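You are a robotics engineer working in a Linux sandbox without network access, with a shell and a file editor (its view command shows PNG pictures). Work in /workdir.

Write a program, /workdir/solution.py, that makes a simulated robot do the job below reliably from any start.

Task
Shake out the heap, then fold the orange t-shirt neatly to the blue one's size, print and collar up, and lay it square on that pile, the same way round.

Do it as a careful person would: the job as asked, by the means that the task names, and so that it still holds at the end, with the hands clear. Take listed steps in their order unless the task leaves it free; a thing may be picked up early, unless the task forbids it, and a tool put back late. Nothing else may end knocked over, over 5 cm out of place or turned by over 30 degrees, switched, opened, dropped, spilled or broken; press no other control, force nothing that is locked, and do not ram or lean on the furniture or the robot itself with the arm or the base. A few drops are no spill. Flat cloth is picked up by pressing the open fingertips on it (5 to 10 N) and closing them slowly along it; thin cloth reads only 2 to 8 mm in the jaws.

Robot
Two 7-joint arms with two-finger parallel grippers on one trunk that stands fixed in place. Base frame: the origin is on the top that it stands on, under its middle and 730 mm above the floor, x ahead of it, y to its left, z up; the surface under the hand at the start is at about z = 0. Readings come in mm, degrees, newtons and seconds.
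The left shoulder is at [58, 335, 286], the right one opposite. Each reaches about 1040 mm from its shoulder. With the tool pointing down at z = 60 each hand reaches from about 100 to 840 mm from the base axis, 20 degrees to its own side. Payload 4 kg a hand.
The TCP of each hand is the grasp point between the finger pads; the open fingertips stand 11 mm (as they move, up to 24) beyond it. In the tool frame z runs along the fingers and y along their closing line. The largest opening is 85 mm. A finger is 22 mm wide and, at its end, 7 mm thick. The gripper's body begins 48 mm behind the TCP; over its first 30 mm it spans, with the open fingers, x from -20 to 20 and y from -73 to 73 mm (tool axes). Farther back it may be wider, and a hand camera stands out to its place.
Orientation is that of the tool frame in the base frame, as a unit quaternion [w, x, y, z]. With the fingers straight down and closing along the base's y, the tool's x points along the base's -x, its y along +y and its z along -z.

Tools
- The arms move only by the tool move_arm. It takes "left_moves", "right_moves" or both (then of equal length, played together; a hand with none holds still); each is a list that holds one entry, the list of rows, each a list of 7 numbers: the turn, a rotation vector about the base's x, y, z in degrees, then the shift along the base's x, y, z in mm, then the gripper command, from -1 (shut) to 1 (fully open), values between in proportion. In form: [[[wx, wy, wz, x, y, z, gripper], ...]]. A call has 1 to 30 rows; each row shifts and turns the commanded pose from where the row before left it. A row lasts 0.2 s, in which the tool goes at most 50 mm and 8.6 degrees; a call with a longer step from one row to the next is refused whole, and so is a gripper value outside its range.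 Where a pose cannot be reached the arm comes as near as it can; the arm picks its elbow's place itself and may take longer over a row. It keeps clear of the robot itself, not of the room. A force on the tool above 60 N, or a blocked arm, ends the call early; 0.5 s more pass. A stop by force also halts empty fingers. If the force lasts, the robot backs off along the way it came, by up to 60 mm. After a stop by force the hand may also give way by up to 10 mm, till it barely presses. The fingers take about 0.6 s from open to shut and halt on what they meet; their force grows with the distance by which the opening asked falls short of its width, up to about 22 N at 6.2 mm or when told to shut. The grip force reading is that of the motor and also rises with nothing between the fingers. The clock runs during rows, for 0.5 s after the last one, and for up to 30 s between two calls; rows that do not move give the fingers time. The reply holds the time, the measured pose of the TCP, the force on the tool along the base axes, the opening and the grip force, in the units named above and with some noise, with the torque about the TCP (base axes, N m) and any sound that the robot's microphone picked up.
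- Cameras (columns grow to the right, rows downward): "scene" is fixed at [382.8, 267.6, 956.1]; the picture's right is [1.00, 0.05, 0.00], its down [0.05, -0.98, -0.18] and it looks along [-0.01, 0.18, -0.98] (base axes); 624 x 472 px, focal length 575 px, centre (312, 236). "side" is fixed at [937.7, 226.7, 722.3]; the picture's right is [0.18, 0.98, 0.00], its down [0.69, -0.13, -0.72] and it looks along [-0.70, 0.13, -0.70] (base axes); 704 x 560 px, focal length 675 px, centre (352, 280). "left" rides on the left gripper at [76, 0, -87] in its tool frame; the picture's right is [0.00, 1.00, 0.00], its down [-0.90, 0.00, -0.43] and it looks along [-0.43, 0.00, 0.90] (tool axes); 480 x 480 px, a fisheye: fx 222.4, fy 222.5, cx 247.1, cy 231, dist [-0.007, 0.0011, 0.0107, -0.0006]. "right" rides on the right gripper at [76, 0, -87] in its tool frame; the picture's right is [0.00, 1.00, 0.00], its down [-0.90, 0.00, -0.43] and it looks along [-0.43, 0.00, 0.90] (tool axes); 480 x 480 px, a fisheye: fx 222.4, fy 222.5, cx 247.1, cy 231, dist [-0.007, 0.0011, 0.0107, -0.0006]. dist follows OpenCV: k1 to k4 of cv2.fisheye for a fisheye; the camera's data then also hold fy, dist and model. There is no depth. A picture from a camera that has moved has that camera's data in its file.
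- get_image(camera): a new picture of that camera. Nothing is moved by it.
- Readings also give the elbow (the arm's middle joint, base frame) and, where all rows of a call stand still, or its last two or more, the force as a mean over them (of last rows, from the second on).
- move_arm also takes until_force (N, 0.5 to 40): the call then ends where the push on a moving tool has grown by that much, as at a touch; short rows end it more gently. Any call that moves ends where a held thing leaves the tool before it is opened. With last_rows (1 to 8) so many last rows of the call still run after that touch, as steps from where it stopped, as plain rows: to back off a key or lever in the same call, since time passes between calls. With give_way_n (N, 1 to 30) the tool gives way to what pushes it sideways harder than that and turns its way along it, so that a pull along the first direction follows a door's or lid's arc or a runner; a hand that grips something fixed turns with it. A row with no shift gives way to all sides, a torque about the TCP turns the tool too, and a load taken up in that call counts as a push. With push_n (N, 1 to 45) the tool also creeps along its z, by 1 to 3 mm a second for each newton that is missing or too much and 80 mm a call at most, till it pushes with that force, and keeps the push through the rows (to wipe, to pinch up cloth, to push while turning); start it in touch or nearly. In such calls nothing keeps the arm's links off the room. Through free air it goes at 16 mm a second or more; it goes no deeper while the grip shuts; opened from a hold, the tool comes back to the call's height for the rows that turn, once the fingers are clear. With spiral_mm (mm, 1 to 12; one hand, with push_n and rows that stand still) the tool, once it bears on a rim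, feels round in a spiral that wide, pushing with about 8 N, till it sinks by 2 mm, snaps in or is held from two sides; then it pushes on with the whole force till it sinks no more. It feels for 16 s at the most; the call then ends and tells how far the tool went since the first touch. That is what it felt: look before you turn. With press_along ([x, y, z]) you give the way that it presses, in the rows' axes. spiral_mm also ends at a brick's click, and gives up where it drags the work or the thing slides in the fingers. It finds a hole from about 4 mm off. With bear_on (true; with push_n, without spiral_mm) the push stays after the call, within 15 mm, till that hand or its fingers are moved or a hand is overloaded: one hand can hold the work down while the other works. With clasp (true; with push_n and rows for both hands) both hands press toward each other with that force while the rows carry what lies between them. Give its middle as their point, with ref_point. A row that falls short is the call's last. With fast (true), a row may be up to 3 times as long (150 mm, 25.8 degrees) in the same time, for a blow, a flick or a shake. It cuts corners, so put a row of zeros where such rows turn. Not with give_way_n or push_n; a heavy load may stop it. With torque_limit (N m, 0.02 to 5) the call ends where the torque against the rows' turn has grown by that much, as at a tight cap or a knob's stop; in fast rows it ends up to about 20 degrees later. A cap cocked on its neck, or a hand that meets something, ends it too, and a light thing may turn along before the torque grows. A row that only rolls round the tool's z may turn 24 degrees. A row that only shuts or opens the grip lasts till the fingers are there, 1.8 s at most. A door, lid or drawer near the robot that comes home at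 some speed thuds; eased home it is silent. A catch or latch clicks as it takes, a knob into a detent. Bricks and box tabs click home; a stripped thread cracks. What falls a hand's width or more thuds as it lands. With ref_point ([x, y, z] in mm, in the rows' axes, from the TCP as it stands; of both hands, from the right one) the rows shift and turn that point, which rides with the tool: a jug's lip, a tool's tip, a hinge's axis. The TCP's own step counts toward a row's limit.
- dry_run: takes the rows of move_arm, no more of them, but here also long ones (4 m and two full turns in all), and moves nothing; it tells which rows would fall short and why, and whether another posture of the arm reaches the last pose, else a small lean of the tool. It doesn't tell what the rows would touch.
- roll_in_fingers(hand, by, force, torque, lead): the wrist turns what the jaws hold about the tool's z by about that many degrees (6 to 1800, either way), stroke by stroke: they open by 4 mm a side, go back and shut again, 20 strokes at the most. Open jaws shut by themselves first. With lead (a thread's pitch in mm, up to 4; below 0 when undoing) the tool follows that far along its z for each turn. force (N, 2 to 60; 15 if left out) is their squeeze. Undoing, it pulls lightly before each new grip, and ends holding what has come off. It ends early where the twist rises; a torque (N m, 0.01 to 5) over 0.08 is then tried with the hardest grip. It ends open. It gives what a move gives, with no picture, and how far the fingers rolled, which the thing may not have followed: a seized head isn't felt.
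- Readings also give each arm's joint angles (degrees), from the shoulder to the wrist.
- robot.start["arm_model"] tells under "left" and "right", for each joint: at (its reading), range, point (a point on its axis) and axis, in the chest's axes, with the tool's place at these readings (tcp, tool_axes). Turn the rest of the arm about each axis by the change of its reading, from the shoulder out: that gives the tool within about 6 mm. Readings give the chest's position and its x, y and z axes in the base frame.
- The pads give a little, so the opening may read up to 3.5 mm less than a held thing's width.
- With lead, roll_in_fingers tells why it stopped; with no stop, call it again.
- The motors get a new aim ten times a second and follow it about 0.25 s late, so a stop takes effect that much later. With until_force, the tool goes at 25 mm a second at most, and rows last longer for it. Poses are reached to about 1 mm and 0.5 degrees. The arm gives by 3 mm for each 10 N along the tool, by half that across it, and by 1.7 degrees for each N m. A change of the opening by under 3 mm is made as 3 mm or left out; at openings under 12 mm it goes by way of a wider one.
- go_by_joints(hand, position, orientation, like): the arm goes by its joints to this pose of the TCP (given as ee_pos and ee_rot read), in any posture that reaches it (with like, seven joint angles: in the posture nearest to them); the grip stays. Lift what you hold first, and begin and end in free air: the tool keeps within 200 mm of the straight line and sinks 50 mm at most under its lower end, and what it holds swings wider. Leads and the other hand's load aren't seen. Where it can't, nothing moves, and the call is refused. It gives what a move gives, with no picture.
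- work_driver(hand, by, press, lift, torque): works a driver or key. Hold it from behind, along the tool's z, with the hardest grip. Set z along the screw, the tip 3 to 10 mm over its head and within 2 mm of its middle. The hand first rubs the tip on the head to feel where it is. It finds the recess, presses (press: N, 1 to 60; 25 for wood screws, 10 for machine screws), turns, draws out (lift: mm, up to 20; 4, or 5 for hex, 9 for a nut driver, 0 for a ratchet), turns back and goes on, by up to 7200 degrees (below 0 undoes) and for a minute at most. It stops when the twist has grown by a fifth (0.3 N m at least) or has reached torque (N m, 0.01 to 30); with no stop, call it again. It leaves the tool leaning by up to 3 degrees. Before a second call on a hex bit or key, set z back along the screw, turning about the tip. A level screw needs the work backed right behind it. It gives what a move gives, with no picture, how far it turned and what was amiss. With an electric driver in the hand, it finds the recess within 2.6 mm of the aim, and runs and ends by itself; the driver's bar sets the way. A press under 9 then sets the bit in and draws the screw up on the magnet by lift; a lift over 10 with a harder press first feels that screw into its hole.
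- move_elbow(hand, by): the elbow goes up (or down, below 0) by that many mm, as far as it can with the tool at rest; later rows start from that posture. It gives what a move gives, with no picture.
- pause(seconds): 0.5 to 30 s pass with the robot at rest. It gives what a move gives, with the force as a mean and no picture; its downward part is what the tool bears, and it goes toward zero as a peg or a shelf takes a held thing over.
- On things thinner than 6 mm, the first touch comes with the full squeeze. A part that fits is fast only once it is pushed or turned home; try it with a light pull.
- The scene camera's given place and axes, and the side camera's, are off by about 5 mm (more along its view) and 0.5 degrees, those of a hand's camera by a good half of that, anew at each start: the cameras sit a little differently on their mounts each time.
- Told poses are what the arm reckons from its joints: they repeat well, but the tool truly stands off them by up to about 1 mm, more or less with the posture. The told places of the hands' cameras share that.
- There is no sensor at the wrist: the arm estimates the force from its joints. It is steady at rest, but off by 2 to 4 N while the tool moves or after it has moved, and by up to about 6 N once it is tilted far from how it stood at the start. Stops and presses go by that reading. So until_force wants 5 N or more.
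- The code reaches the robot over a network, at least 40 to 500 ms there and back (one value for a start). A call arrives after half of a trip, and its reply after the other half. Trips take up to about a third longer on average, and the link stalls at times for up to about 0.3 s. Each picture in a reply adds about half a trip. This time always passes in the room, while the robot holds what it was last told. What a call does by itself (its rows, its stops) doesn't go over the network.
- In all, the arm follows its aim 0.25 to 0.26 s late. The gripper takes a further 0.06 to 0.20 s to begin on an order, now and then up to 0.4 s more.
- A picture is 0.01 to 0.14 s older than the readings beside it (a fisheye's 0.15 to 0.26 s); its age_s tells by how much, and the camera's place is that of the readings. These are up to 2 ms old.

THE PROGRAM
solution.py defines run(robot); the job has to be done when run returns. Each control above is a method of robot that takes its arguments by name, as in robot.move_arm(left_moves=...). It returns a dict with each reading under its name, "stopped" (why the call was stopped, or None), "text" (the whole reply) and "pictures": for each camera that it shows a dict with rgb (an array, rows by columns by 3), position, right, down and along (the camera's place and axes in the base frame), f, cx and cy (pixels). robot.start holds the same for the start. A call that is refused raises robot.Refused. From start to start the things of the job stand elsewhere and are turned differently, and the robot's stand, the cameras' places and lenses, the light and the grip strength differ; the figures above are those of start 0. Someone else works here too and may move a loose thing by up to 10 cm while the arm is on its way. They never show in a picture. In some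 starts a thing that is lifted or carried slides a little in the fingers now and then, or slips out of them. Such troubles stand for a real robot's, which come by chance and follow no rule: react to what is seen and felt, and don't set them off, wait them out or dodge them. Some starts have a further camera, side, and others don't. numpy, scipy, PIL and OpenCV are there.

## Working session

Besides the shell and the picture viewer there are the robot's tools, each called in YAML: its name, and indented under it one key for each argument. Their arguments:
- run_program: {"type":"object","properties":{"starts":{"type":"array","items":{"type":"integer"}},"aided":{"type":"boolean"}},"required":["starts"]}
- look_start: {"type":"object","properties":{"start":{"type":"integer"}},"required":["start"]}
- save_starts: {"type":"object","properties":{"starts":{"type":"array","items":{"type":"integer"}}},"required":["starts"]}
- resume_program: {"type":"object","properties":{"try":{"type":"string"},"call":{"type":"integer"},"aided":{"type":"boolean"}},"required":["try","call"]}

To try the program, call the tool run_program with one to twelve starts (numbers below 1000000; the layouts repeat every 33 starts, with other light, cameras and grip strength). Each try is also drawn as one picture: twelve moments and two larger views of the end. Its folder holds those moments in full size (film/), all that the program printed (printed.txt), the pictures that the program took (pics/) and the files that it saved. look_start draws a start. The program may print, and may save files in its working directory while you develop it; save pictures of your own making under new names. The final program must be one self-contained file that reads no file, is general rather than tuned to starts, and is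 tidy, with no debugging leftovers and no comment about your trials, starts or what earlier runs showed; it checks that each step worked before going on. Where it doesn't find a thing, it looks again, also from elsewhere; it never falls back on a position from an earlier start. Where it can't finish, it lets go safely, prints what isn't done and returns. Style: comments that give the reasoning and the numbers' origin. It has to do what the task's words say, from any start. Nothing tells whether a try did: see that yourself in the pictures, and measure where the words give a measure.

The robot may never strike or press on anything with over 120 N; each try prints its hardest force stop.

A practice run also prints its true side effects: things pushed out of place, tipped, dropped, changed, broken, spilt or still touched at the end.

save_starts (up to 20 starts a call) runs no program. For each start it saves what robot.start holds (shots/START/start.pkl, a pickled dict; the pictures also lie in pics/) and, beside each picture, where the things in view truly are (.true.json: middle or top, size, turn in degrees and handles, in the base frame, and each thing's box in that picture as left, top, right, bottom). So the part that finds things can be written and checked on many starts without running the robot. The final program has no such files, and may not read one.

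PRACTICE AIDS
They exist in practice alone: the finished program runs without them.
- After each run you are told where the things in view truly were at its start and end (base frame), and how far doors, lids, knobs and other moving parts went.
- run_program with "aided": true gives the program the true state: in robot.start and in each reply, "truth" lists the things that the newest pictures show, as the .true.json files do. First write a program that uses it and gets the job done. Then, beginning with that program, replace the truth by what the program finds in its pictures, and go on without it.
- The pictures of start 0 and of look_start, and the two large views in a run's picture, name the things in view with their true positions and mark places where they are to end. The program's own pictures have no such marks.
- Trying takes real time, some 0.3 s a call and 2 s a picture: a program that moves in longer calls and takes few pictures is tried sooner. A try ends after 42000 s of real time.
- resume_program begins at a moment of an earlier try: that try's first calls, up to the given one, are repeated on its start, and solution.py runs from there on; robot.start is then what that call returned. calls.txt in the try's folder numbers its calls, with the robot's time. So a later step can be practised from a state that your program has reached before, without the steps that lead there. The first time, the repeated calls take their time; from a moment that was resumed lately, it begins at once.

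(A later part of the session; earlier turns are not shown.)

```bash
cd /workdir; cat src/f_job.py
```

```text
# ---------------------------------------------------------------- the job

# How far the shirt hangs under the fingertips when held by one tip, by both sleeves, by the hem.
HANG_BY_TIP, HANG_BY_SLEEVES, HANG_BY_HEM = 480.0, 305.0, SHIRT_LENGTH - BITE
SLEEVE_SPAN = 2 * (CUFF_TOP[0] - 5)
ONE_HANDED = 5.0
TIME_LIMIT = 1200.0


class Job:
    def __init__(self, robot):
        self.arms = Arms(robot)
        self.scene = Scene(robot, self.arms)
        self.shirt_at = MIDDLE
        self.pile = None
        # Where pinches have missed and where the collar has been laid; the same step there would end the same.
        self.missed = self.laid = np.empty((0, 2))

    # ------------------------------------------------------------ gripping and letting go

    def touch_down(self, plan):
        """Play a plan up to its touch; returns how much higher than planned each hand is."""
        arms, hands = self.arms, np.flatnonzero(pinching_hands(plan))
        near, touch = plan[:, TOUCH].copy(), plan[:, TOUCH]
        near[hands, Z] += PILE_TOP + 6  # from here on slowly, in case the pile was pushed under the hand
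        arms.must_follow(arms.approach(track(plan[:, HOVER], near)), (TRAVEL, TRAVEL, 30), fast=True)
        if max(map(arms.twisted, hands)) > 70:  # such an arm would run into its joints' ends later on
            arms.must_follow(plan[:, [HOVER]])
            for hand in hands:
                arms.settle(hand, altered(plan[hand, HOVER], z=200))
            arms.must_follow(track(plan[:, HOVER], near), 30)
        idle = [arms.read(hand, "ft_force")[Z] for hand in (0, 1)]
        for _ in range(2):  # the force is only estimated, so a first stop may be a false one
            if arms.follow(track(touch), 5, until_force=14) or (arms.aim - touch)[hands, Z].max() < 12:
                break
        for _ in range(5):
            # Each hand ends where its force says, whatever the cloth under it turned out to be.
            goal = arms.aim.copy()
            for hand in hands:
                force = arms.read(hand, "ft_force")[Z] - idle[hand]
                above = goal[hand, Z] - touch[hand, Z]
                goal[hand, Z] += -min(above, 8) if force < 3 and above > 2 else (force - PRESS) * GIVE
            if np.abs(goal - arms.aim).max() < 1.3:
                break
            arms.must_follow(track(goal), 4)
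        if (goal - touch)[hands, Z].max() > 16:
            raise Setback("the fingers came down on something else than the shirt")
        return (goal[:, Z] - touch[:, Z]).clip(-4, None)

    def pinch(self, plan):
        """Play a plan up to its shut jaws, and check that they hold cloth."""
        self.missed = np.vstack([self.missed, plan[pinching_hands(plan), TOUCH, XY]])
        higher = self.touch_down(plan)
        self.arms.must_follow(track(altered(plan[:, SHUT], z=plan[:, SHUT, Z] + higher)), 3.5)
        self.check_grip()
        self.missed = self.missed[:0]

    def check_grip(self):
        if not all(self.arms.holds(hand) for hand in (0, 1) if self.arms.aim[hand, WIDTH] == 0):
            raise Setback("the fingers hold no cloth")

    def carry(self, plan, stride=48, fast=False):
        self.arms.must_follow(plan, stride, fast)
        self.check_grip()

    def release(self, plan):
        """Play the three steps that follow the last hold in every track."""
        if not self.arms.follow(plan[:, -3:], (3, 10, 40)):
            self.let_go()

    def shake(self, way):
        top = self.arms.aim
        low = top.copy()
        low[top[:, WIDTH] == 0, XYZ] += [*(30 * way), -100]
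        self.carry(track(low, top, top, low, top, top), 110, fast=True)

    def stretch(self, span):
        """Draw the hands apart till the cloth is taut or they are that far apart."""
        arms = self.arms
        line = arms.aim[0, XY] - arms.aim[1, XY]
        apart = np.array([unit(line), -unit(line)])
        if span > length(line) + 6:
            if not arms.follow(track(altered(arms.aim, shift=apart * (span - length(line)) / 2)), 5, until_force=6):
                arms.follow(track(altered(arms.aim, shift=-apart * 6)))
            self.check_grip()

    def slide(self, plans, routes, cost=0.0):
        """Slide the shirt by the easiest of plans [hands, route]; returns where its route ends."""
        plan, (_, route) = self.arms.easiest(plans, cost)
        plan[:, CARRY:-1, Z] += self.touch_down(plan)[:, None]
        self.arms.must_follow(plan[:, CARRY:], [20] * (len(routes[route]) - 1) + [45])
        self.shirt_at = routes[route, -1, XY]
        return routes[route, -1]

    def put_down(self, hands):
        """Lower the cloth that hangs from these hands onto the roomiest part of the table."""
        heap, aim = 150 * toward(np.arange(0, 360, 45)), self.arms.aim
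        spots = np.unique(self.scene.sites(heap, 8)[0].round(), axis=0)
        over = altered(aim, shift=(spots - aim[hands, XY].mean(0))[:, None])
        plans = np.where(np.isin((0, 1), hands)[:, None, None],
                         track(aim, over, pose(over[..., XY], BOARD_TOP + 20, over[..., HEADING])), PARKED[:, None])
        plan, (spot,) = self.arms.easiest(plans, self.scene.crowding(spots[:, None] + heap), 3 * MOST_STRAIN)
        self.arms.follow(plan)
        self.shirt_at = spots[spot]

    def let_go(self):
        """Put down whatever is held, open the jaws and raise the hands."""
        arms = self.arms
        holding = [hand for hand in (0, 1) if arms.holds(hand) and arms.aim[hand, Z] > 150]
        with contextlib.suppress(NoRoom):
            if holding:
                self.put_down(holding)
        with contextlib.suppress(NoRoom):
            free = altered(arms.aim, z=arms.aim[:, Z] + 12, width=JAWS)
            arms.follow(track(free, altered(free, z=np.maximum(free[:, Z], 160))), (3, 40))

    # ------------------------------------------------------------ shaking out

    def trail_plan(self, hand):
        """A plan that lays the cloth in one hand out in a line whose far end the other hand reaches."""
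        def plans_at(ends, ways):
            heading = azimuth(hand, ends) + wrap(bearing(ways) + 90 - azimuth(hand, ends), 180)
            own = track(*lay_poses(self.arms.aim[hand], heading, ends, ways, HANG_BY_TIP, wipe=10))
            # The far end comes to lie up to 50 mm to either side.
            tips = [placed((side, -HANG_BY_TIP - 10), ends, ways) for side in (-50, 50)]
            second = np.stack([both(hand, own[:, -4:-3], track(*pinch_poses(tip, ways))) for tip in tips])
            girth = 50 * right_of(ways)[:, None]
            cost = self.arms.rated(second)[1].clip(0, 40).mean(0) / 2 + 1 + ways[:, 1] * (1 if hand else -1)
            return (both(hand, own, PARKED[1 - hand])[None],
                    cost + self.scene.snagging(own[:, 1:3, XY] - girth, own[:, 1:3, XY] + girth))

        shape = covering([(0, 0), (70, -130), (80, -300), (50, -HANG_BY_TIP - 30),
                          (-50, -HANG_BY_TIP - 30), (-80, -300), (-70, -130)])
        return self.scene.best_site(shape, np.where(shape[:, 1] < -200, 20, 0), plans_at)

    def lift_off_pile(self, mask):
        """Take the shirt where both fingers stand on top of the pile, so that they don't push it."""
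        middle = MAP_XY.reshape(-1, 2)[depth_inside(mask & self.scene.blue).argmax()]
        ways = toward(np.arange(0, 180, 30))
        self.pinch(self.arms.easiest(alone(track(*pinch_poses(middle - 12 * ways, ways, 1, ground=PILE_TOP + 3))))[0])
        self.carry(track(altered(self.arms.aim, z=PARKED[:, Z] + 80)))
        self.let_go()

    def trail_out(self, tips, outward, cost=0.0):
        """Lift the cloth by one of its tips, shake it and trail it out.

        Returns the hand, which still holds, and the cloth's far tip with its outward direction.
        """
        cost = cost + self.scene.crowding((tips + 15 * outward)[:, None], 10)
        cost = cost + 6 * (length(tips[:, None] - self.missed) < 40).sum(-1)
        reach = np.array([length(tips - shoulder[XY]) / 1000 for shoulder in SHOULDERS])
        plan, (hand, _, _) = self.arms.easiest(alone(tip_tracks(tips, outward)), cost + SKEW_COSTS[:, None] + reach[:, None])
        self.pinch(plan)
        plan, way = self.trail_plan(hand)
        self.carry(plan[:, :2], 60, fast=True)
        self.shake(way)
        self.carry(plan[:, 2:-3])
        held = self.arms.aim[hand, XY]
        self.shirt_at = held - way * HANG_BY_TIP / 2
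        views = self.scene.look(held - way * 0.8 * HANG_BY_TIP, [1 - hand])
        mask = agreed(views, "orange", CLOTH_EDGE, self.scene.table)
        if area(mask) < 80 ** 2:
            raise Setback("the shirt is not where it was trailed out")
        tips, outward, _ = Cloth(views, mask, CLOTH_EDGE).tips()
        far = length(tips - held).argmax()
        return hand, tips[far], outward[far]

    def lay_out(self, plan, way, span):
        """Pinch, lift the cloth in both hands, stretch and shake it, and lay it down."""
        self.pinch(plan)
        line = unit(plan[0, HANGING, XY] - plan[1, HANGING, XY])
        apart = np.array([[line], [-line]]) / 2

        def as_held(steps):
            spans = [length(q[0, XY] - q[1, XY]) for q in (self.arms.aim, plan[:, HANGING])]
            return altered(steps, shift=apart * min(spans[0] - spans[1], 0))

        self.carry(np.concatenate([plan[:, [LIFTED]], as_held(plan[:, [HANGING]])], 1), 60, fast=True)
        self.stretch(span)
        self.shake(way)
        rest = as_held(plan[:, TOUCHDOWN:])
        self.shirt_at = rest[:, [0, -4], XY].mean((0, 1))
        self.carry(rest[:, :-3], (40, 36, 22))
        self.release(rest)

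    def spread(self, pinches, cost):
        """Stretch the shirt between two far corners and lay it down; returns them and the way it was laid."""
        grips = pinches[self.arms.easiest(pinches, cost)[1]]

        def plans_at(ends, ways):
            lines = right_of(ways) * np.where(ways[:, :1] > 0, -1, 1)
            plans = pair_plans(grips, ends, ways, lines, SLEEVE_SPAN, HANG_BY_SLEEVES, wipe=10)
            hems = ends - ways * (HANG_BY_SLEEVES + 10)
            second = both(0, *(track(*pinch_poses(hems + side * lines * HEM_CORNER[0], ways)) for side in (1, -1)))
            hanging = plans[:, :, HANGING:TOUCHDOWN + 1, XY]
            return plans[None], self.arms.rated(second)[1] + self.scene.snagging(hanging[:, 0], hanging[:, 1])

        top = SLEEVE_SPAN / 2
        shape = covering([(top, 0), (ARMPIT[0], -80), (HEM_CORNER[0], -HANG_BY_SLEEVES - 30),
                          (-HEM_CORNER[0], -HANG_BY_SLEEVES - 30), (-ARMPIT[0], -80), (-top, 0)])
        plan, way = self.scene.best_site(shape, np.where(shape[:, 1] < -200, 15, 0), plans_at)
        self.lay_out(plan, way, SLEEVE_SPAN + 40)
        return plan[:, LAID, XY], way

    def spread_heap(self, cloth):
        """Find two far corners of the cloth by trailing it out, and spread it by them."""
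        tips, outward, bluntness = cloth.tips()
        hand, tip, outward = self.trail_out(tips, outward, 60 * bluntness - 50 * length(tips - cloth.centre) / length(tips - cloth.centre).max())
        # From a sleeve or a hem corner the far tip is 470 mm or more away.
        if length(tip - self.arms.aim[hand, XY]) < 440:
            self.let_go()
            hand, tip, outward = self.trail_out(tip[None], outward[None])
        return self.spread(both(hand, self.arms.aim[hand], tip_tracks(tip, outward)), SKEW_COSTS)

    def spread_again(self, cloth, held, way):
        """Held by a sleeve and a hem corner, the shirt trails its other sleeve farthest.

        That sleeve lies nearer to the hem corner, so the farther of the two is the first sleeve.
        """
        tips, outward, _ = cloth.tips()
        trailing = (tips @ way).argmin()
        first = length(tips - held[length(held - tips[trailing]).argmax()]).argmin()
        one, other = (tip_tracks(tips[k], outward[k]) for k in sorted((trailing, first), key=lambda k: -tips[k, 1]))
        crossed = np.array([0, 1])[:, None, None]
        return self.spread(either_way(one[:, None], other), np.add.outer(SKEW_COSTS, SKEW_COSTS) + crossed)

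    def least_strain(self, plans, extra=0.0):
        """The strain of the easiest of plans [choice, site] at each site."""
        return (self.arms.rated(plans[..., KEY_STEPS, :])[1] + self.cramped(plans) + extra).min(0)

    def side_strain(self, origins, axes, side):
        hem, cuff = (flap_track(origins, axes, side, self.pile.size[0] / 2, point, point)
                     for point in ((HEM_CORNER[0] + 10, 10), CUFF_TOP))
        in_turn = np.maximum(self.least_strain(alone(hem)), self.least_strain(alone(cuff)))
        return np.minimum(self.least_strain(either_way(hem, cuff)), in_turn + ONE_HANDED)

    def folding_strain(self, origins, axes):
        """How awkward the three folds are for shirts that lie at these places.

        The stiffer the folds have made the shirt, the better it slides to where
        there is room; so the strain of the later ones counts less.
        """
        def eased(cost, scale):
            return scale * np.log1p(cost / scale)

        first, second = np.sort([self.side_strain(origins, axes, side) for side in (1, -1)], 0)
        width, packet_length = self.pile.size
        last = self.least_strain(cross_fold_plans(origins + axes * SHIRT_LENGTH, -axes, width / 2, packet_length))
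        return eased(2 * first, 25) + eased(second, 3) + eased(last, 3)

    def lay_by_hem(self, cloth, corners, inward):
        """Take the hem by its corners and lay the shirt flat, print down, where it can be folded."""
        pinches = either_way(hem_track(*corners, inward), hem_track(*corners[::-1], inward))
        if (self.arms.rated(pinches)[1] + self.cramped(pinches)).min() > MOST_STRAIN - 2:
            cloth.origin, cloth.axis = corners.mean(0), inward
            self.make_room(cloth, pinches)
            return None, None
        # The same face stays up if each hand keeps to its side of the shirt's axis.
        sides = np.sign((pinches[:, 0, SHUT, XY] - pinches[:, 1, SHUT, XY]) @ right_of(inward)) * (-1 if cloth.print_up else 1)
        span = 2 * (HEM_CORNER[0] - CORNER_INSET)

        def plans_at(origins, axes):
            plans = [pair_plans(grips, origins + axes * BITE, -axes, side * right_of(axes), span, HANG_BY_HEM, wipe)
                     for wipe in (WIPE, 15) for grips, side in zip(pinches, sides)]
            hanging = [placed([(side * CUFF_LOW[0], SHIRT_LENGTH + DRAG)], origins[:, None], axes[:, None]) for side in (1, -1)]
            cost = self.folding_strain(origins, axes) + self.scene.snagging(*hanging)
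            cost = cost + excess(80 - length((origins + axes * SHIRT_LENGTH)[:, None] - self.laid), 0, 30).sum(-1)
            if not cloth.print_up:  # it may only be covered, and then the hem has to be taken once more
                ends = [placed((side * (HEM_CORNER[0] + 5), -15), origins, axes) for side in (1, -1)]
                again = either_way(hem_track(*ends, axes), hem_track(*ends[::-1], axes))
                cost = cost + (self.arms.rated(again)[1].min(0) - 4).clip(0, 8)
            return np.array(plans), np.add.outer((0, 0, 5, 5), cost)

        shape = covering(SHIRT)
        margin = np.interp(np.abs(shape[:, 0]), (ARMPIT[0], CUFF_LOW[0], CUFF_TOP[0]), (20, -10, -50))
        plan, axis = self.scene.best_site(shape, margin, plans_at)
        self.laid = np.vstack([self.laid, plan[:, LAID, XY].mean(0) + axis * HANG_BY_HEM])
        self.lay_out(plan, -axis, length(plan[0, HANGING, XY] - plan[1, HANGING, XY]))
        return None, axis

    def shake_out(self):
        """Work on the shirt till it has been laid flat with its print down."""
        held = collar_way = None
        hem_lays = 0
        while self.arms.reading["time"] < TIME_LIMIT:
            cloth = self.scene.find_cloth(self.shirt_at)
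            self.shirt_at = cloth.centre
            self.pile = self.scene.pile or self.pile or self.scene.find_pile()
            if cloth.flat() and not cloth.print_up and collar_way is not None:
                return cloth
            if area(cloth.mask & self.scene.blue) > 0.4 * area(cloth.mask):
                if self.arms.reading["time"] > TIME_LIMIT - 300:
                    break  # no time to fold it anew, so it had better stay as it is
                self.lift_off_pile(cloth.mask)
                continue
            # The steps that the cloth offers, the most useful first. A tangle that three
            # layings by the hem have not undone sits in the hem itself.
            steps = [(self.lay_by_hem, cloth, *hem) for hem in cloth.hems()[:1] if hem_lays < 3 or cloth.flat() and hem_lays < 6]
            if held is not None and not steps:
                steps.append((self.spread_again, cloth, held, collar_way))
            for step, *arguments in steps + [(self.spread_heap, cloth)]:
                before = self.arms.reading
                try:
                    held, collar_way = step(*arguments)
                    hem_lays = hem_lays + (0.5 if collar_way is None else 1) if step == self.lay_by_hem else 0
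                    break
                except NoRoom:
                    if self.arms.reading is not before or step == self.spread_heap:
                        raise
        raise Stuck("the shirt does not lie neatly folded on the pile, and the time is up")

    # ------------------------------------------------------------ folding

    def cramped(self, plans):
        """A cost for plans that pinch at the table's very edge or against a thing on it."""
        return (self.scene.crowding(plans[..., [TOUCH], XY], 35) * pinching_hands(plans)).max(-1)

    def make_room(self, cloth, plans, cost=0.0):
        """Slide the shirt, as little as will do, to where the arms can play one of the plans."""
        middle = (0, SHIRT_LENGTH / 2)
        start = np.r_[placed(middle, cloth.origin, cloth.axis), bearing(cloth.axis)]
        shape = local(resampled(outline(cloth.mask), 25), start[XY], cloth.axis)

        def routes_to(origins, axes):
            moves = np.c_[origins - start[XY], wrap(bearing(axes) - start[2])]
            return start + moves[:, None] * np.linspace(0, 1, 5)[:, None]

        def effort(routes):
            return length((routes[:, -1] - start) / (40, 40, 12))

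        def cost_at(origins, axes):
            routes = routes_to(origins, axes)
            moved = moved_plans(plans, start, routes[:, -1])
            ease = self.arms.rated(moved)[1] + self.cramped(moved)
            ease = (ease + 4 * np.maximum(ease - MOST_STRAIN / 2, 0) + cost).reshape(len(moved), -1).min(1)
            blocked = excess(self.scene.least_room(shape, start) - self.scene.room_along(shape, routes), 0, 2)
            return ease + blocked + effort(routes)

        shifts = np.vstack([[0, 0], *(radius * toward(np.arange(0, 360, 45)) for radius in (50, 120, 220))])
        goals = np.empty((0, 5))
        for turns in ((0, -25, 25, -55, 55, -90, 90), (-130, 130, -170, 170)):
            origins, axes, crowding = self.scene.good_sites(shape, 15, cost_at, start[XY] + np.tile(shifts, (len(turns), 1)),
                                                            toward(start[2] + np.repeat(turns, len(shifts))))
            goals = np.vstack([goals, np.c_[origins, axes, cost_at(origins, axes) + crowding]])
            if goals[:, 4].min() < 2 * MOST_STRAIN:
                break
        origins, axes, costs = goals[:, :2], goals[:, 2:4], goals[:, 4]
        if costs.min() > 6 * MOST_STRAIN or effort(routes_to(origins, axes))[costs.argmin()] < 0.2:
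            raise NoRoom("the table has no place for the next step")
        # Under one hand the cloth buckles, so it takes two, and they may have to go part of the way at a time.
        shares = np.array([1, 0.6, 0.3])
        routes = routes_to(origins, axes)[costs.argsort()[:24]]
        costs = np.sort(costs)[:24] + (1 - shares[:, None]) * (25 + 2 * effort(routes))
        routes = np.concatenate([start + share * (routes - start) for share in shares])
        pairs = [pair for pair in PRESS_PAIRS if lookup(depth_inside(cloth.mask), placed(pair, start[XY], cloth.axis)).min() > 45]
        if not pairs:
            raise NoRoom("the shirt lies too crumpled to be slid")
        slides = np.concatenate([either_way(*(slide_track(routes, 3, at) for at in pair)) for pair in pairs])
        goal = self.slide(slides, routes, costs.ravel() + np.repeat(length(np.mean(pairs, 1)) / 30, 2)[:, None])
        cloth.axis = toward(goal[2])
        cloth.origin = goal[XY] - placed(middle, 0, cloth.axis)

    def make_fold(self, cloth, plans, cost=0.0):
        """Make the easiest of the folds, or else make room for it; tells whether it was made."""
        if (self.arms.rated(plans)[1] + self.cramped(plans)).min() > MOST_STRAIN:
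            self.make_room(cloth, plans, cost)
            return False
        plan, _ = self.arms.easiest(plans, cost + self.cramped(plans))
        self.pinch(plan)
        self.carry(plan[:, CARRY:-3], 24)
        self.release(plan)
        return True

    def fold_side(self, cloth, side, crease, first):
        """Fold in whatever lies beyond a crease, and keep the cloth's patch, origin and axis up to date.

        Returns how far from the axis the folded side lies at the chest.
        """
        hem_home = None
        for _ in range(6):
            cells = local(MAP_XY[cloth.mask], cloth.origin, cloth.axis) * (side, 1)
            out, along = cells.T
            hem = (out > crease + 12) & (along < 100)
            # With the hem still out, a folded sleeve leaves the side lying aslant.
            sleeve = (out > crease + (50 if hem.any() else 25)) & (along > ARMPIT[1] - 20)
            points = []
            if sleeve.any():
                tip = along[sleeve & (out > out[sleeve].max() - 25)].mean()
                points.append(2 * [(np.percentile(out[np.abs(along - tip) < 10], 99.5), tip)])
            if hem.any():
                corner = along[hem][(out - along)[hem].argmax()] + CORNER_INSET
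                point = (np.percentile(out[np.abs(along - corner) < 10], 99.5), corner)
                hem_home = hem_home or point
                points.append([point, hem_home])
            if not points:
                return ((out > 0) & (np.abs(along - 290) < 90)).sum() * CELL ** 2 / 180
            insets = np.array([0, SLEEVE_INSET][:1 + sleeve.any()])
            main = np.array([flap_track(cloth.origin, cloth.axis, side, crease, *points[0], inset) for inset in insets])
            others = [flap_track(cloth.origin, cloth.axis, side, crease, *pair) for pair in points[1:]]
            plans = np.concatenate([alone(main), *(either_way(main, other) for other in others)])
            self.make_fold(cloth, plans, np.add.outer(ONE_HANDED * (np.arange(len(plans)) < 2), insets / 6))
            _, cloth.mask = self.scene.find_orange(self.shirt_at, 2 * CLOTH_EDGE)
            unfolded = (np.abs(SHIRT_RIM[:, 0]) < crease - 15) | (ON_BODY & (SHIRT_RIM[:, 0] * side < 0) & first)
            cloth.origin, cloth.axis = matched(cloth.origin, cloth.axis, cKDTree(outline(cloth.mask)), unfolded)
        raise Setback("a side does not stay folded")

    def fold(self, cloth):
        """Fold the flat shirt to the pile's size, which brings the print up."""
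        freer = min((1, -1), key=lambda side: self.side_strain(cloth.origin, cloth.axis, side))
        half_width = self.pile.size[0] / 2
        # The last fold spreads each side by 4 mm. The second side makes up for some of the first one's error.
        lacking = half_width - 4 - self.fold_side(cloth, freer, half_width, True)
        self.fold_side(cloth, -freer, half_width + np.clip(0.6 * lacking, -6, 6), False)
        for _ in range(7):
            strip = Box(cloth.mask, cloth.axis)
            cloth.origin, cloth.axis = strip.point(0, -0.5), strip.axis
            (shoulders, width), (hem, _) = strip.section(0.38), strip.section(-0.38)
            inward = unit(hem - shoulders)
            plans = cross_fold_plans(shoulders - inward * 0.12 * strip.size[1], inward, np.clip(width / 2, 80, 100), self.pile.size[1])
            if self.make_fold(cloth, plans):
                self.shirt_at = strip.point(0, -0.25)
                return
            _, cloth.mask = self.scene.find_orange(self.shirt_at, 2 * CLOTH_EDGE)
        raise Setback("the arms have no room for the last fold")

    # ------------------------------------------------------------ stacking

    def find_packet(self, ground, tolerance):
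        """The folded shirt, which has to be neat and within a tolerance of the pile's size."""
        z = ground + 3 * CLOTH_EDGE
        views, mask = self.scene.find_orange(self.shirt_at, z)
        packet = find_folded(views, "orange", z, mask)
        if not packet or packet.sticks_out > 15 or np.abs(packet.size - self.pile.size).max() > tolerance:
            raise Setback("the shirt is not folded neatly")
        return packet, views

    def slide_packet(self, packet):
        """Slide the packet to where both hands can take it, or as far toward that as one hand can."""
        shape, start = resampled(packet.shape(), 25), np.r_[packet.centre, bearing(packet.axis)]

        def cost_at(centres, axes):
            effort = length(np.c_[centres - packet.centre, angle_between(axes, packet.axis)] / (100, 100, 40))
            return effort + 2 * self.least_strain(stack_plans(centres, axes, packet.size, self.pile, TOUCHDOWNS[0]))

        centres, axes, crowding = self.scene.good_sites(shape, 60, cost_at, *self.scene.sites(shape, 3, 60))
        routes, cost = self.scene.routes(shape, start, np.c_[centres, bearing(axes)], cost_at(centres, axes) + crowding)
        self.slide(alone(slide_track(routes, PACKET_LAYERS - 1)), routes, cost)

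    def lay_on_pile(self, plan):
        self.pinch(plan)
        self.carry(plan[:, CARRY:-7], 30)
        # A brisk turn at the pile's far edge swings the fold outward just as it comes down.
        self.carry(plan[:, -7:-3], (45, 40, 20, 14))
        self.release(plan)
        self.shirt_at = self.pile.centre

    def misfit(self, packet):
        """How far the packet's corners lie from the pile's edges."""
        return np.abs(local(packet.corners(), self.pile.centre, self.pile.axis) - self.pile.shape()).max()

    def check_stack(self):
        """The task allows 25 mm, of which the cameras' error takes 3."""
        packet, views = self.find_packet(PILE_TOP, 25)
        # The pile may have been moved since it was last seen. The first 15 mm of it that stand out lie in shade.
        bare = opened(agreed(views, "blue", PILE_TOP - 6, depth_inside(packet.mask) > -30), 12) & self.scene.table
        if self.misfit(packet) > 22 or (bare & (depth_inside(filled(packet.corners())) < -10)).any():
            raise Setback("the folded shirt does not lie square on the pile")
        # On a smooth top the print's middle is 140 to 160 mm from the collar's end.
        if (packet.point(0, 0.5) - packet.print_at) @ packet.axis < 135:
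            raise Setback("the collar end is tucked under")

    def stack(self):
        for most_strain in np.linspace(9, 2 * MOST_STRAIN, 5):
            packet, _ = self.find_packet(0, 32)  # carrying it still evens out its size
            self.pile = self.scene.find_pile()
            plans = np.array([stack_plans(packet.centre, packet.axis, packet.size, self.pile, touchdown)
                              for touchdown in TOUCHDOWNS])
            with contextlib.suppress(NoRoom):
                plan, _ = self.arms.easiest(plans, TOUCHDOWNS.max(1, keepdims=True) / 12 + STACK_LEANS[:, 2] / 8,
                                            max(most_strain, MOST_STRAIN))
                if strain(plan[:, :CARRY], self.arms.obstacles) + self.cramped(plan) < most_strain:
                    break
            self.slide_packet(packet)
        else:
            raise Setback("the hands have no room to take the folded shirt")
        self.lay_on_pile(plan)
        self.check_stack()

    def finish(self):
        self.shirt_at = self.scene.survey()
        while True:
            try:
                self.fold(self.shake_out())
                return self.stack()
            except Setback as setback:
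                print(f"Starting over: {setback}.")
                self.let_go()


def run(robot):
    job = Job(robot)
    try:
        job.finish()
    except (Stuck, Setback) as reason:
        job.let_go()
        print(f"Not done: {reason}.")
```

```bash
cd /workdir; cat src/a_geometry.py src/b_vision.py
```

```text
"""Shake out a t-shirt, fold it to the size of the folded ones and lay it on their pile.

The shirt is only ever gripped while it lies on the table, and each step is
chosen from what the two hand cameras see there:

  heap             lift it by a tip, shake it and trail it out: its far end is a corner
  two far corners  stretch it between the hands, shake it, lay it down: the hem lies open
  hem              take both its corners and lay the shirt flat, print down
  flat shirt       fold both sides in, then the collar end over the hem, which turns the print up
  packet           take it by its open end, with both hands, and lay it on the pile

Where a check fails, the hands let go and the job goes on from what is then seen.

Lengths are in mm, angles in degrees and forces in N, all in the base frame.
"""
import contextlib
import itertools

import cv2
import numpy as np
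from scipy import ndimage
from scipy.spatial import cKDTree
from scipy.spatial.transform import Rotation
from scipy.stats import siegelslopes

HANDS = ("left", "right")


class Setback(Exception):
    """A step did not work; the hands let go and the job goes on from what is seen."""


class NoRoom(Setback):
    """The arms have no safe way to make a step; nothing has moved."""


class Stuck(Exception):
    """The job cannot be finished."""


# ---------------------------------------------------------------- plane geometry

def length(v):
    return np.linalg.norm(v, axis=-1)


def unit(v):
    return v / (length(v)[..., None] + 1e-9)


def dot(a, b):
    return np.sum(a * b, axis=-1)


def bearing(v):
    return np.degrees(np.arctan2(v[..., 1], v[..., 0]))


def toward(angle):
    return np.stack([np.cos(np.radians(angle)), np.sin(np.radians(angle))], -1)


def right_of(v):
    return np.stack([v[..., 1], -v[..., 0]], -1)


def wrap(angle, period=360):
    return (angle + period / 2) % period - period / 2


def placed(points, origin, axis):
    """Points given as (across, along) in a frame at origin whose 'along' is axis."""
    points = np.asarray(points, float)
    return origin + points[..., :1] * right_of(axis) + points[..., 1:] * axis


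def local(points, origin, axis):
    """The inverse of placed()."""
    return np.stack([dot(points - origin, right_of(axis)), dot(points - origin, axis)], -1)


def resampled(polygon, step):
    """Evenly spaced points along a closed polygon."""
    ring = np.vstack([polygon, polygon[:1]]).astype(float)
    way = np.r_[0, np.cumsum(length(np.diff(ring, axis=0)))]
    at = np.arange(0, way[-1], step)
    return np.column_stack([np.interp(at, way, ring[:, k]) for k in (0, 1)])


def covering(polygon, step=50):
    """Points on and in a polygon."""
    polygon = np.asarray(polygon, np.float32)
    grid = itertools.product(*(np.arange(low, high, step, dtype=float) for low, high in zip(polygon.min(0), polygon.max(0))))
    return np.vstack([polygon, resampled(polygon, step), *(p for p in grid if cv2.pointPolygonTest(polygon, p, False) > 0)])


def excess(value, limit, scale):
    """A cost that is zero up to the limit and 1 at one scale beyond it."""
    return (np.maximum(value - limit, 0) / scale) ** 2


# ---------------------------------------------------------------- maps of the table

# Maps cover what the arms reach, in cells of about one hand camera pixel.
CELL = 2.0
MAP_CORNER = np.array([-200.0, -950.0])
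MAP_XY = MAP_CORNER + CELL * np.stack(np.meshgrid(np.arange(620), np.arange(950)), -1)


def lookup(grid, points):
    cells = np.rint((points - MAP_CORNER) / CELL).astype(int)
    return grid[cells[..., 1].clip(0, grid.shape[0] - 1), cells[..., 0].clip(0, grid.shape[1] - 1)]


def filled(polygon):
    mask = np.zeros(MAP_XY.shape[:2], np.uint8)
    cv2.fillPoly(mask, [np.rint((polygon - MAP_CORNER) / CELL).astype(np.int32)], 1)
    return mask > 0


def depth_inside(mask):
    """Distance from the mask's border, negative outside it."""
    inner, outer = (cv2.distanceTransform(m.astype(np.uint8), cv2.DIST_L2, 5) for m in (mask, ~mask))
    return CELL * np.clip(np.where(mask, inner - 0.5, 0.5 - outer), -1000, 1000)


def disc(diameter):
    cells = int(diameter / CELL) | 1
    return cv2.getStructuringElement(cv2.MORPH_ELLIPSE, (cells, cells))


def opened(mask, diameter):
    return cv2.morphologyEx(mask.astype(np.uint8), cv2.MORPH_OPEN, disc(diameter)) > 0


def closed(mask, diameter):
    return cv2.morphologyEx(mask.astype(np.uint8), cv2.MORPH_CLOSE, disc(diameter)) > 0


def area(mask):
    return mask.sum() * CELL ** 2


def main_patch(mask, within):
    """The connected patch that covers most of 'within', with its holes filled."""
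    labels, _ = ndimage.label(mask)
    counts = np.bincount(labels[within & mask], minlength=1)
    if not counts.any():
        return np.zeros_like(mask)
    return ndimage.binary_fill_holes(labels == counts.argmax())


def outline(mask):
    rings, _ = cv2.findContours(mask.astype(np.uint8), cv2.RETR_EXTERNAL, cv2.CHAIN_APPROX_NONE)
    return MAP_CORNER + CELL * max(rings, key=cv2.contourArea)[:, 0]


def hull(points):
    return cv2.convexHull(points.astype(np.float32))[:, 0].astype(float)


# ---------------------------------------------------------------- seeing

class View:
    """A hand camera's picture, sorted by colour and laid onto level planes."""

    def __init__(self, picture, obstacles=()):
        self.camera, self.pixels = picture, {}
        rgb = cv2.GaussianBlur(np.asarray(picture["rgb"], np.float32), (0, 0), 0.8) + 3
        # Colour ratios don't change with shade; taken against the wood's, nor with the light.
        red = np.log(rgb[..., 0] / rgb[..., 1])
        warm = np.log(rgb[..., 0] / rgb[..., 2])
        rows, columns = np.indices(red.shape)
        # The lens's circle, without the part that shows the hand's own fingers.
        clear = np.hypot(columns - picture["cx"], rows - picture["cy"]) < 1.06 * picture["f"]
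        clear &= rows - picture["cy"] < np.where(np.abs(columns - picture["cx"]) < 125, 15, 60)
        clear = clear.astype(np.uint8)
        for *centre, radius in obstacles:
            rim, ahead = self.project(centre + radius * unit(np.array(list(itertools.product((-1, 0, 1), repeat=3)))))
            if ahead.any():
                cv2.fillConvexPoly(clear, np.rint(hull(rim)).astype(np.int32), 0)
        woody = (clear > 0) & (red > 0.12) & (red < 0.46) & (warm - red > 0.24)
        wood_red, wood_warm = (np.median(red[woody]), np.median(warm[woody])) if woody.sum() > 2000 else (0.28, 0.75)
        red, warm = red - wood_red, warm - wood_warm
        # Against the wood the shirt is 0.35 redder, the floor 0.5 and the blue shirt 1.2 colder.
        # In blue light the ironing board's cover is over twice as bright, the floor about as bright.
        pale = np.log(rgb[..., 2] / np.median(rgb[woody if woody.any() else ~woody, 2])) - 0.5
        self.layers = {"clear": clear - 0.5, "pale": pale, "orange": red - 0.17, "blue": -0.68 - warm,
                       "wood": np.minimum(0.11 - np.abs(red - 0.02), 0.24 - np.abs(warm))}

    def project(self, points):
        """Pixels of points in the fisheye picture, and whether they lie in its field."""
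        camera = self.camera
        ray = points - np.asarray(camera["position"])
        x, y, z = (ray @ np.asarray(camera[axis]) for axis in ("right", "down", "along"))
        off_axis = np.hypot(x, y) + 1e-9
        angle = np.arctan2(off_axis, z)
        scale = angle * np.polyval([*camera["dist"][::-1], 1], np.minimum(angle, 1.3) ** 2) / off_axis
        return np.stack([camera["cx"] + camera["f"] * scale * x, camera["cy"] + camera["fy"] * scale * y], -1), angle < 1.3

    def laid(self, z, *images):
        if z not in self.pixels:
            self.pixels[z] = self.project(np.dstack([MAP_XY, np.full(MAP_XY.shape[:2], z)]))[0].astype(np.float32)
        return [cv2.remap(image.astype(np.float32), self.pixels[z], None, cv2.INTER_LINEAR, borderValue=-1)
                for image in images]

    def shows(self, colour, z):
        """Maps of where the plane at height z has that colour, and of where it is seen at all."""
        score, clear = self.laid(z, self.layers[colour], self.layers["clear"])
        return (score > 0) & (clear > 0), clear > 0


def agreed(views, colour, z, within):
    """The patch of that colour at height z on which the views agree.

    Their borders are averaged where they differ by no more than the cameras'
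    mounting error (4 mm each). A larger difference is the parallax of something
    higher, and there the innermost border is the true one.
    """
    depths = []
    for view in views:
        mask, seen = view.shows(colour, z)
        patch = closed(main_patch(closed(opened(mask, 6), 10), within), 26)
        patch = ndimage.binary_fill_holes(patch)
        depth = np.where(patch, depth_inside(patch | ~seen), depth_inside(patch))
        depths.append(np.ma.array(depth, mask=~(seen | patch)))
    depths = np.ma.stack(depths)
    return main_patch(np.minimum(depths.mean(0), depths.min(0) + 4).filled(-1) > 0, within)


def print_on(views, colour, z, patch):
    """The print is what lacks the cloth's colour well inside its outline."""
    inner = depth_inside(patch) > 14
    return max((inner & seen & ~mask for mask, seen in (view.shows(colour, z) for view in views)), key=area)


def seen_whole(views, z, patch):
    seen = np.any([view.shows("clear", z)[1] for view in views], 0)
    return (lookup(depth_inside(seen), outline(patch)) > 5).mean() > 0.95


class Box:
    """The rectangle of a folded shirt; its axis points from the fold to the collar."""

    def __init__(self, mask, collar_way):
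        self.mask, self.print_at = mask, None
        rim = outline(mask)
        sides = toward(cv2.minAreaRect(rim.astype(np.float32))[2] + np.arange(0, 360, 90))
        self.axis = sides[np.argmax(sides @ collar_way)]
        self.centre = MAP_XY[mask].mean(0)
        # The two long sides give the direction better than the rounded corners do.
        for _ in range(3):
            s, t = local(rim, self.centre, self.axis).T
            middle = np.abs(t) < 0.32 * np.ptp(t)
            (slope_a, left), (slope_b, right) = (siegelslopes(s[middle & side], t[middle & side]) for side in (s < 0, s > 0))
            fold = np.median(t[(t < 0) & (np.abs(s) < 0.4 * (right - left))])
            collar = np.percentile(t, 97)
            self.centre = placed([(left + right) / 2, (fold + collar) / 2], self.centre, self.axis)
            self.axis = unit(placed([(slope_a + slope_b) / 2, 1], 0, self.axis))
        self.size = np.array([right - left, collar - fold]) + CELL
        self.sticks_out = (np.abs(local(rim, self.centre, self.axis)) - self.size / 2).max()
        self.fullness = area(mask) / self.size.prod()

    def point(self, across, along):
        """A point in shares of the size, from -0.5 to 0.5."""
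        return placed(self.size * (across, along), self.centre, self.axis)

    def section(self, along):
        """The middle and the width of the cloth at that share of the length."""
        s, t = local(MAP_XY[self.mask], self.point(0, along), self.axis).T
        left, right = np.percentile(s[np.abs(t) < 12], (0.5, 99.5))
        return placed(((left + right) / 2, 0), self.point(0, along), self.axis), right - left + CELL

    def shape(self):
        return self.size * [(-.5, -.5), (.5, -.5), (.5, .5), (-.5, .5)]

    def corners(self):
        return placed(self.shape(), self.centre, self.axis)


# The pile is two folded shirts of 21 mm each.
PILE_TOP = 42.0


def find_folded(views, colour, z, mask):
    """A folded shirt that shows its print, which lies in the half away from the collar."""
    if area(mask) < 150 ** 2 or not seen_whole(views, z, mask):
        return None
    marks = print_on(views, colour, z, mask)
    if not 500 < area(marks) < 12000:  # the whole print covers about 6000 mm2
        return None
    box = Box(mask, unit(MAP_XY[mask].mean(0) - MAP_XY[marks].mean(0)))
    box.print_at = MAP_XY[marks].mean(0)
    centred = abs(local(box.print_at, box.centre, box.axis)[0]) < 22
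    return box if centred and 0.85 < box.fullness < 1.1 else None


# Half the outline of the shirt lying flat, as (across, along) from the middle of its hem,
# measured in the hand cameras' pictures.
HEM_CORNER, ARMPIT, CUFF_LOW, CUFF_TOP = (158, 0), (158, 250), (205, 250), (246, 330)
SHOULDER, COLLAR_END, NAPE = (155, 386), (50, 433), (0, 424)
HALF_SHIRT = np.array([HEM_CORNER, ARMPIT, CUFF_LOW, CUFF_TOP, SHOULDER, COLLAR_END], float)
SHIRT = np.vstack([HALF_SHIRT, [NAPE], HALF_SHIRT[::-1] * (-1, 1)])
SHIRT_RIM = resampled(SHIRT, 8)
ON_BODY = np.abs(SHIRT_RIM[:, 0]) <= ARMPIT[0]
SHIRT_LENGTH = COLLAR_END[1]


def matched(origin, axis, tree, weights=1.0, rounds=15):
    """Move the shirt's outline rigidly onto the nearest points of a seen outline."""
    for reach in np.geomspace(40, 8, rounds):
        distance, nearest = tree.query(placed(SHIRT_RIM, origin, axis))
        trust = weights / (1 + (distance / reach) ** 2)
        model_mean, seen_mean = (np.average(p, 0, trust) for p in (SHIRT_RIM, tree.data[nearest]))
        model, seen = SHIRT_RIM - model_mean, tree.data[nearest] - seen_mean
        axis = unit(trust @ (model[:, 1:] * seen - model[:, :1] * right_of(seen)))
        origin = seen_mean - placed(model_mean, 0, axis)
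    return origin, axis


class Cloth:
    """What is seen of the orange shirt."""

    def __init__(self, views, mask, z):
        self.mask = mask
        self.rim = resampled(outline(mask), 3)
        self.tree = cKDTree(self.rim)
        self.depth = depth_inside(mask)
        self.centre = MAP_XY[mask].mean(0)
        self.print_up = area(print_on(views, "orange", z, mask)) > 300
        middle = SHIRT_RIM.mean(0)
        fits = [matched(self.centre - placed(middle, 0, axis), axis, self.tree) for axis in toward(np.arange(0, 360, 30))]
        shapes = [filled(placed(SHIRT, *fit)) for fit in fits]
        overlaps = [(shape & mask).sum() / (shape | mask).sum() for shape in shapes]
        self.overlap = max(overlaps)
        self.origin, self.axis = matched(*fits[np.argmax(overlaps)], self.tree, ON_BODY)

    def flat(self):
        """The body lies open. A cuff may be turned over, as long as it stays outside the side fold."""
        missing = -lookup(self.depth, placed(SHIRT_RIM[ON_BODY], self.origin, self.axis))
        across = local(self.rim, self.origin, self.axis)[:, 0]
        return (self.overlap > 0.85 and missing.max() < 22 and missing.mean() < 8
                and min(across.max(), -across.min()) > ARMPIT[0] + 20)

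    def tips(self):
        """Corners of the outline, their outward directions and the share of cloth round them."""
        corners = cv2.approxPolyDP(hull(self.rim).astype(np.float32), 6, True)[:, 0].astype(float)
        cells = MAP_XY[self.mask]
        near = [cells[length(cells - corner) < 45] for corner in corners]
        outward = unit(corners - [part.mean(0) for part in near])
        bluntness = np.array([len(part) for part in near]) * CELL ** 2 / (np.pi * 45 ** 2)
        return corners, outward, bluntness

    def hems(self):
        """Straight edges of the hem's length between two square corners, as (corners, inward)."""
        if self.flat():
            return [(placed([HEM_CORNER, np.negative(HEM_CORNER)], self.origin, self.axis), self.axis)]
        corners, _, _ = self.tips()
        found = []
        for a, b in itertools.permutations(corners, 2):
            half, middle, inward = length(b - a) / 2, (a + b) / 2, -right_of(unit(b - a))
            if not (0.83 < half / HEM_CORNER[0] < 1.03 and lookup(self.depth, middle + 40 * inward) > 15
                    and ((self.rim - middle) @ inward).max() > ARMPIT[1]):
                continue
            edge = [(s, 0) for s in np.linspace(-half, half, 12)]
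            sides = [(s, t) for s in (-half, half) for t in (15, 30, 45, 60, 75, 90)]
            error = np.sqrt(np.mean(lookup(self.depth, placed(edge + sides, middle, inward)) ** 2))
            if error < 17:
                found.append((error, np.array([a, b]), inward))
        return [hem[1:] for hem in sorted(found, key=lambda hem: hem[0])]
```

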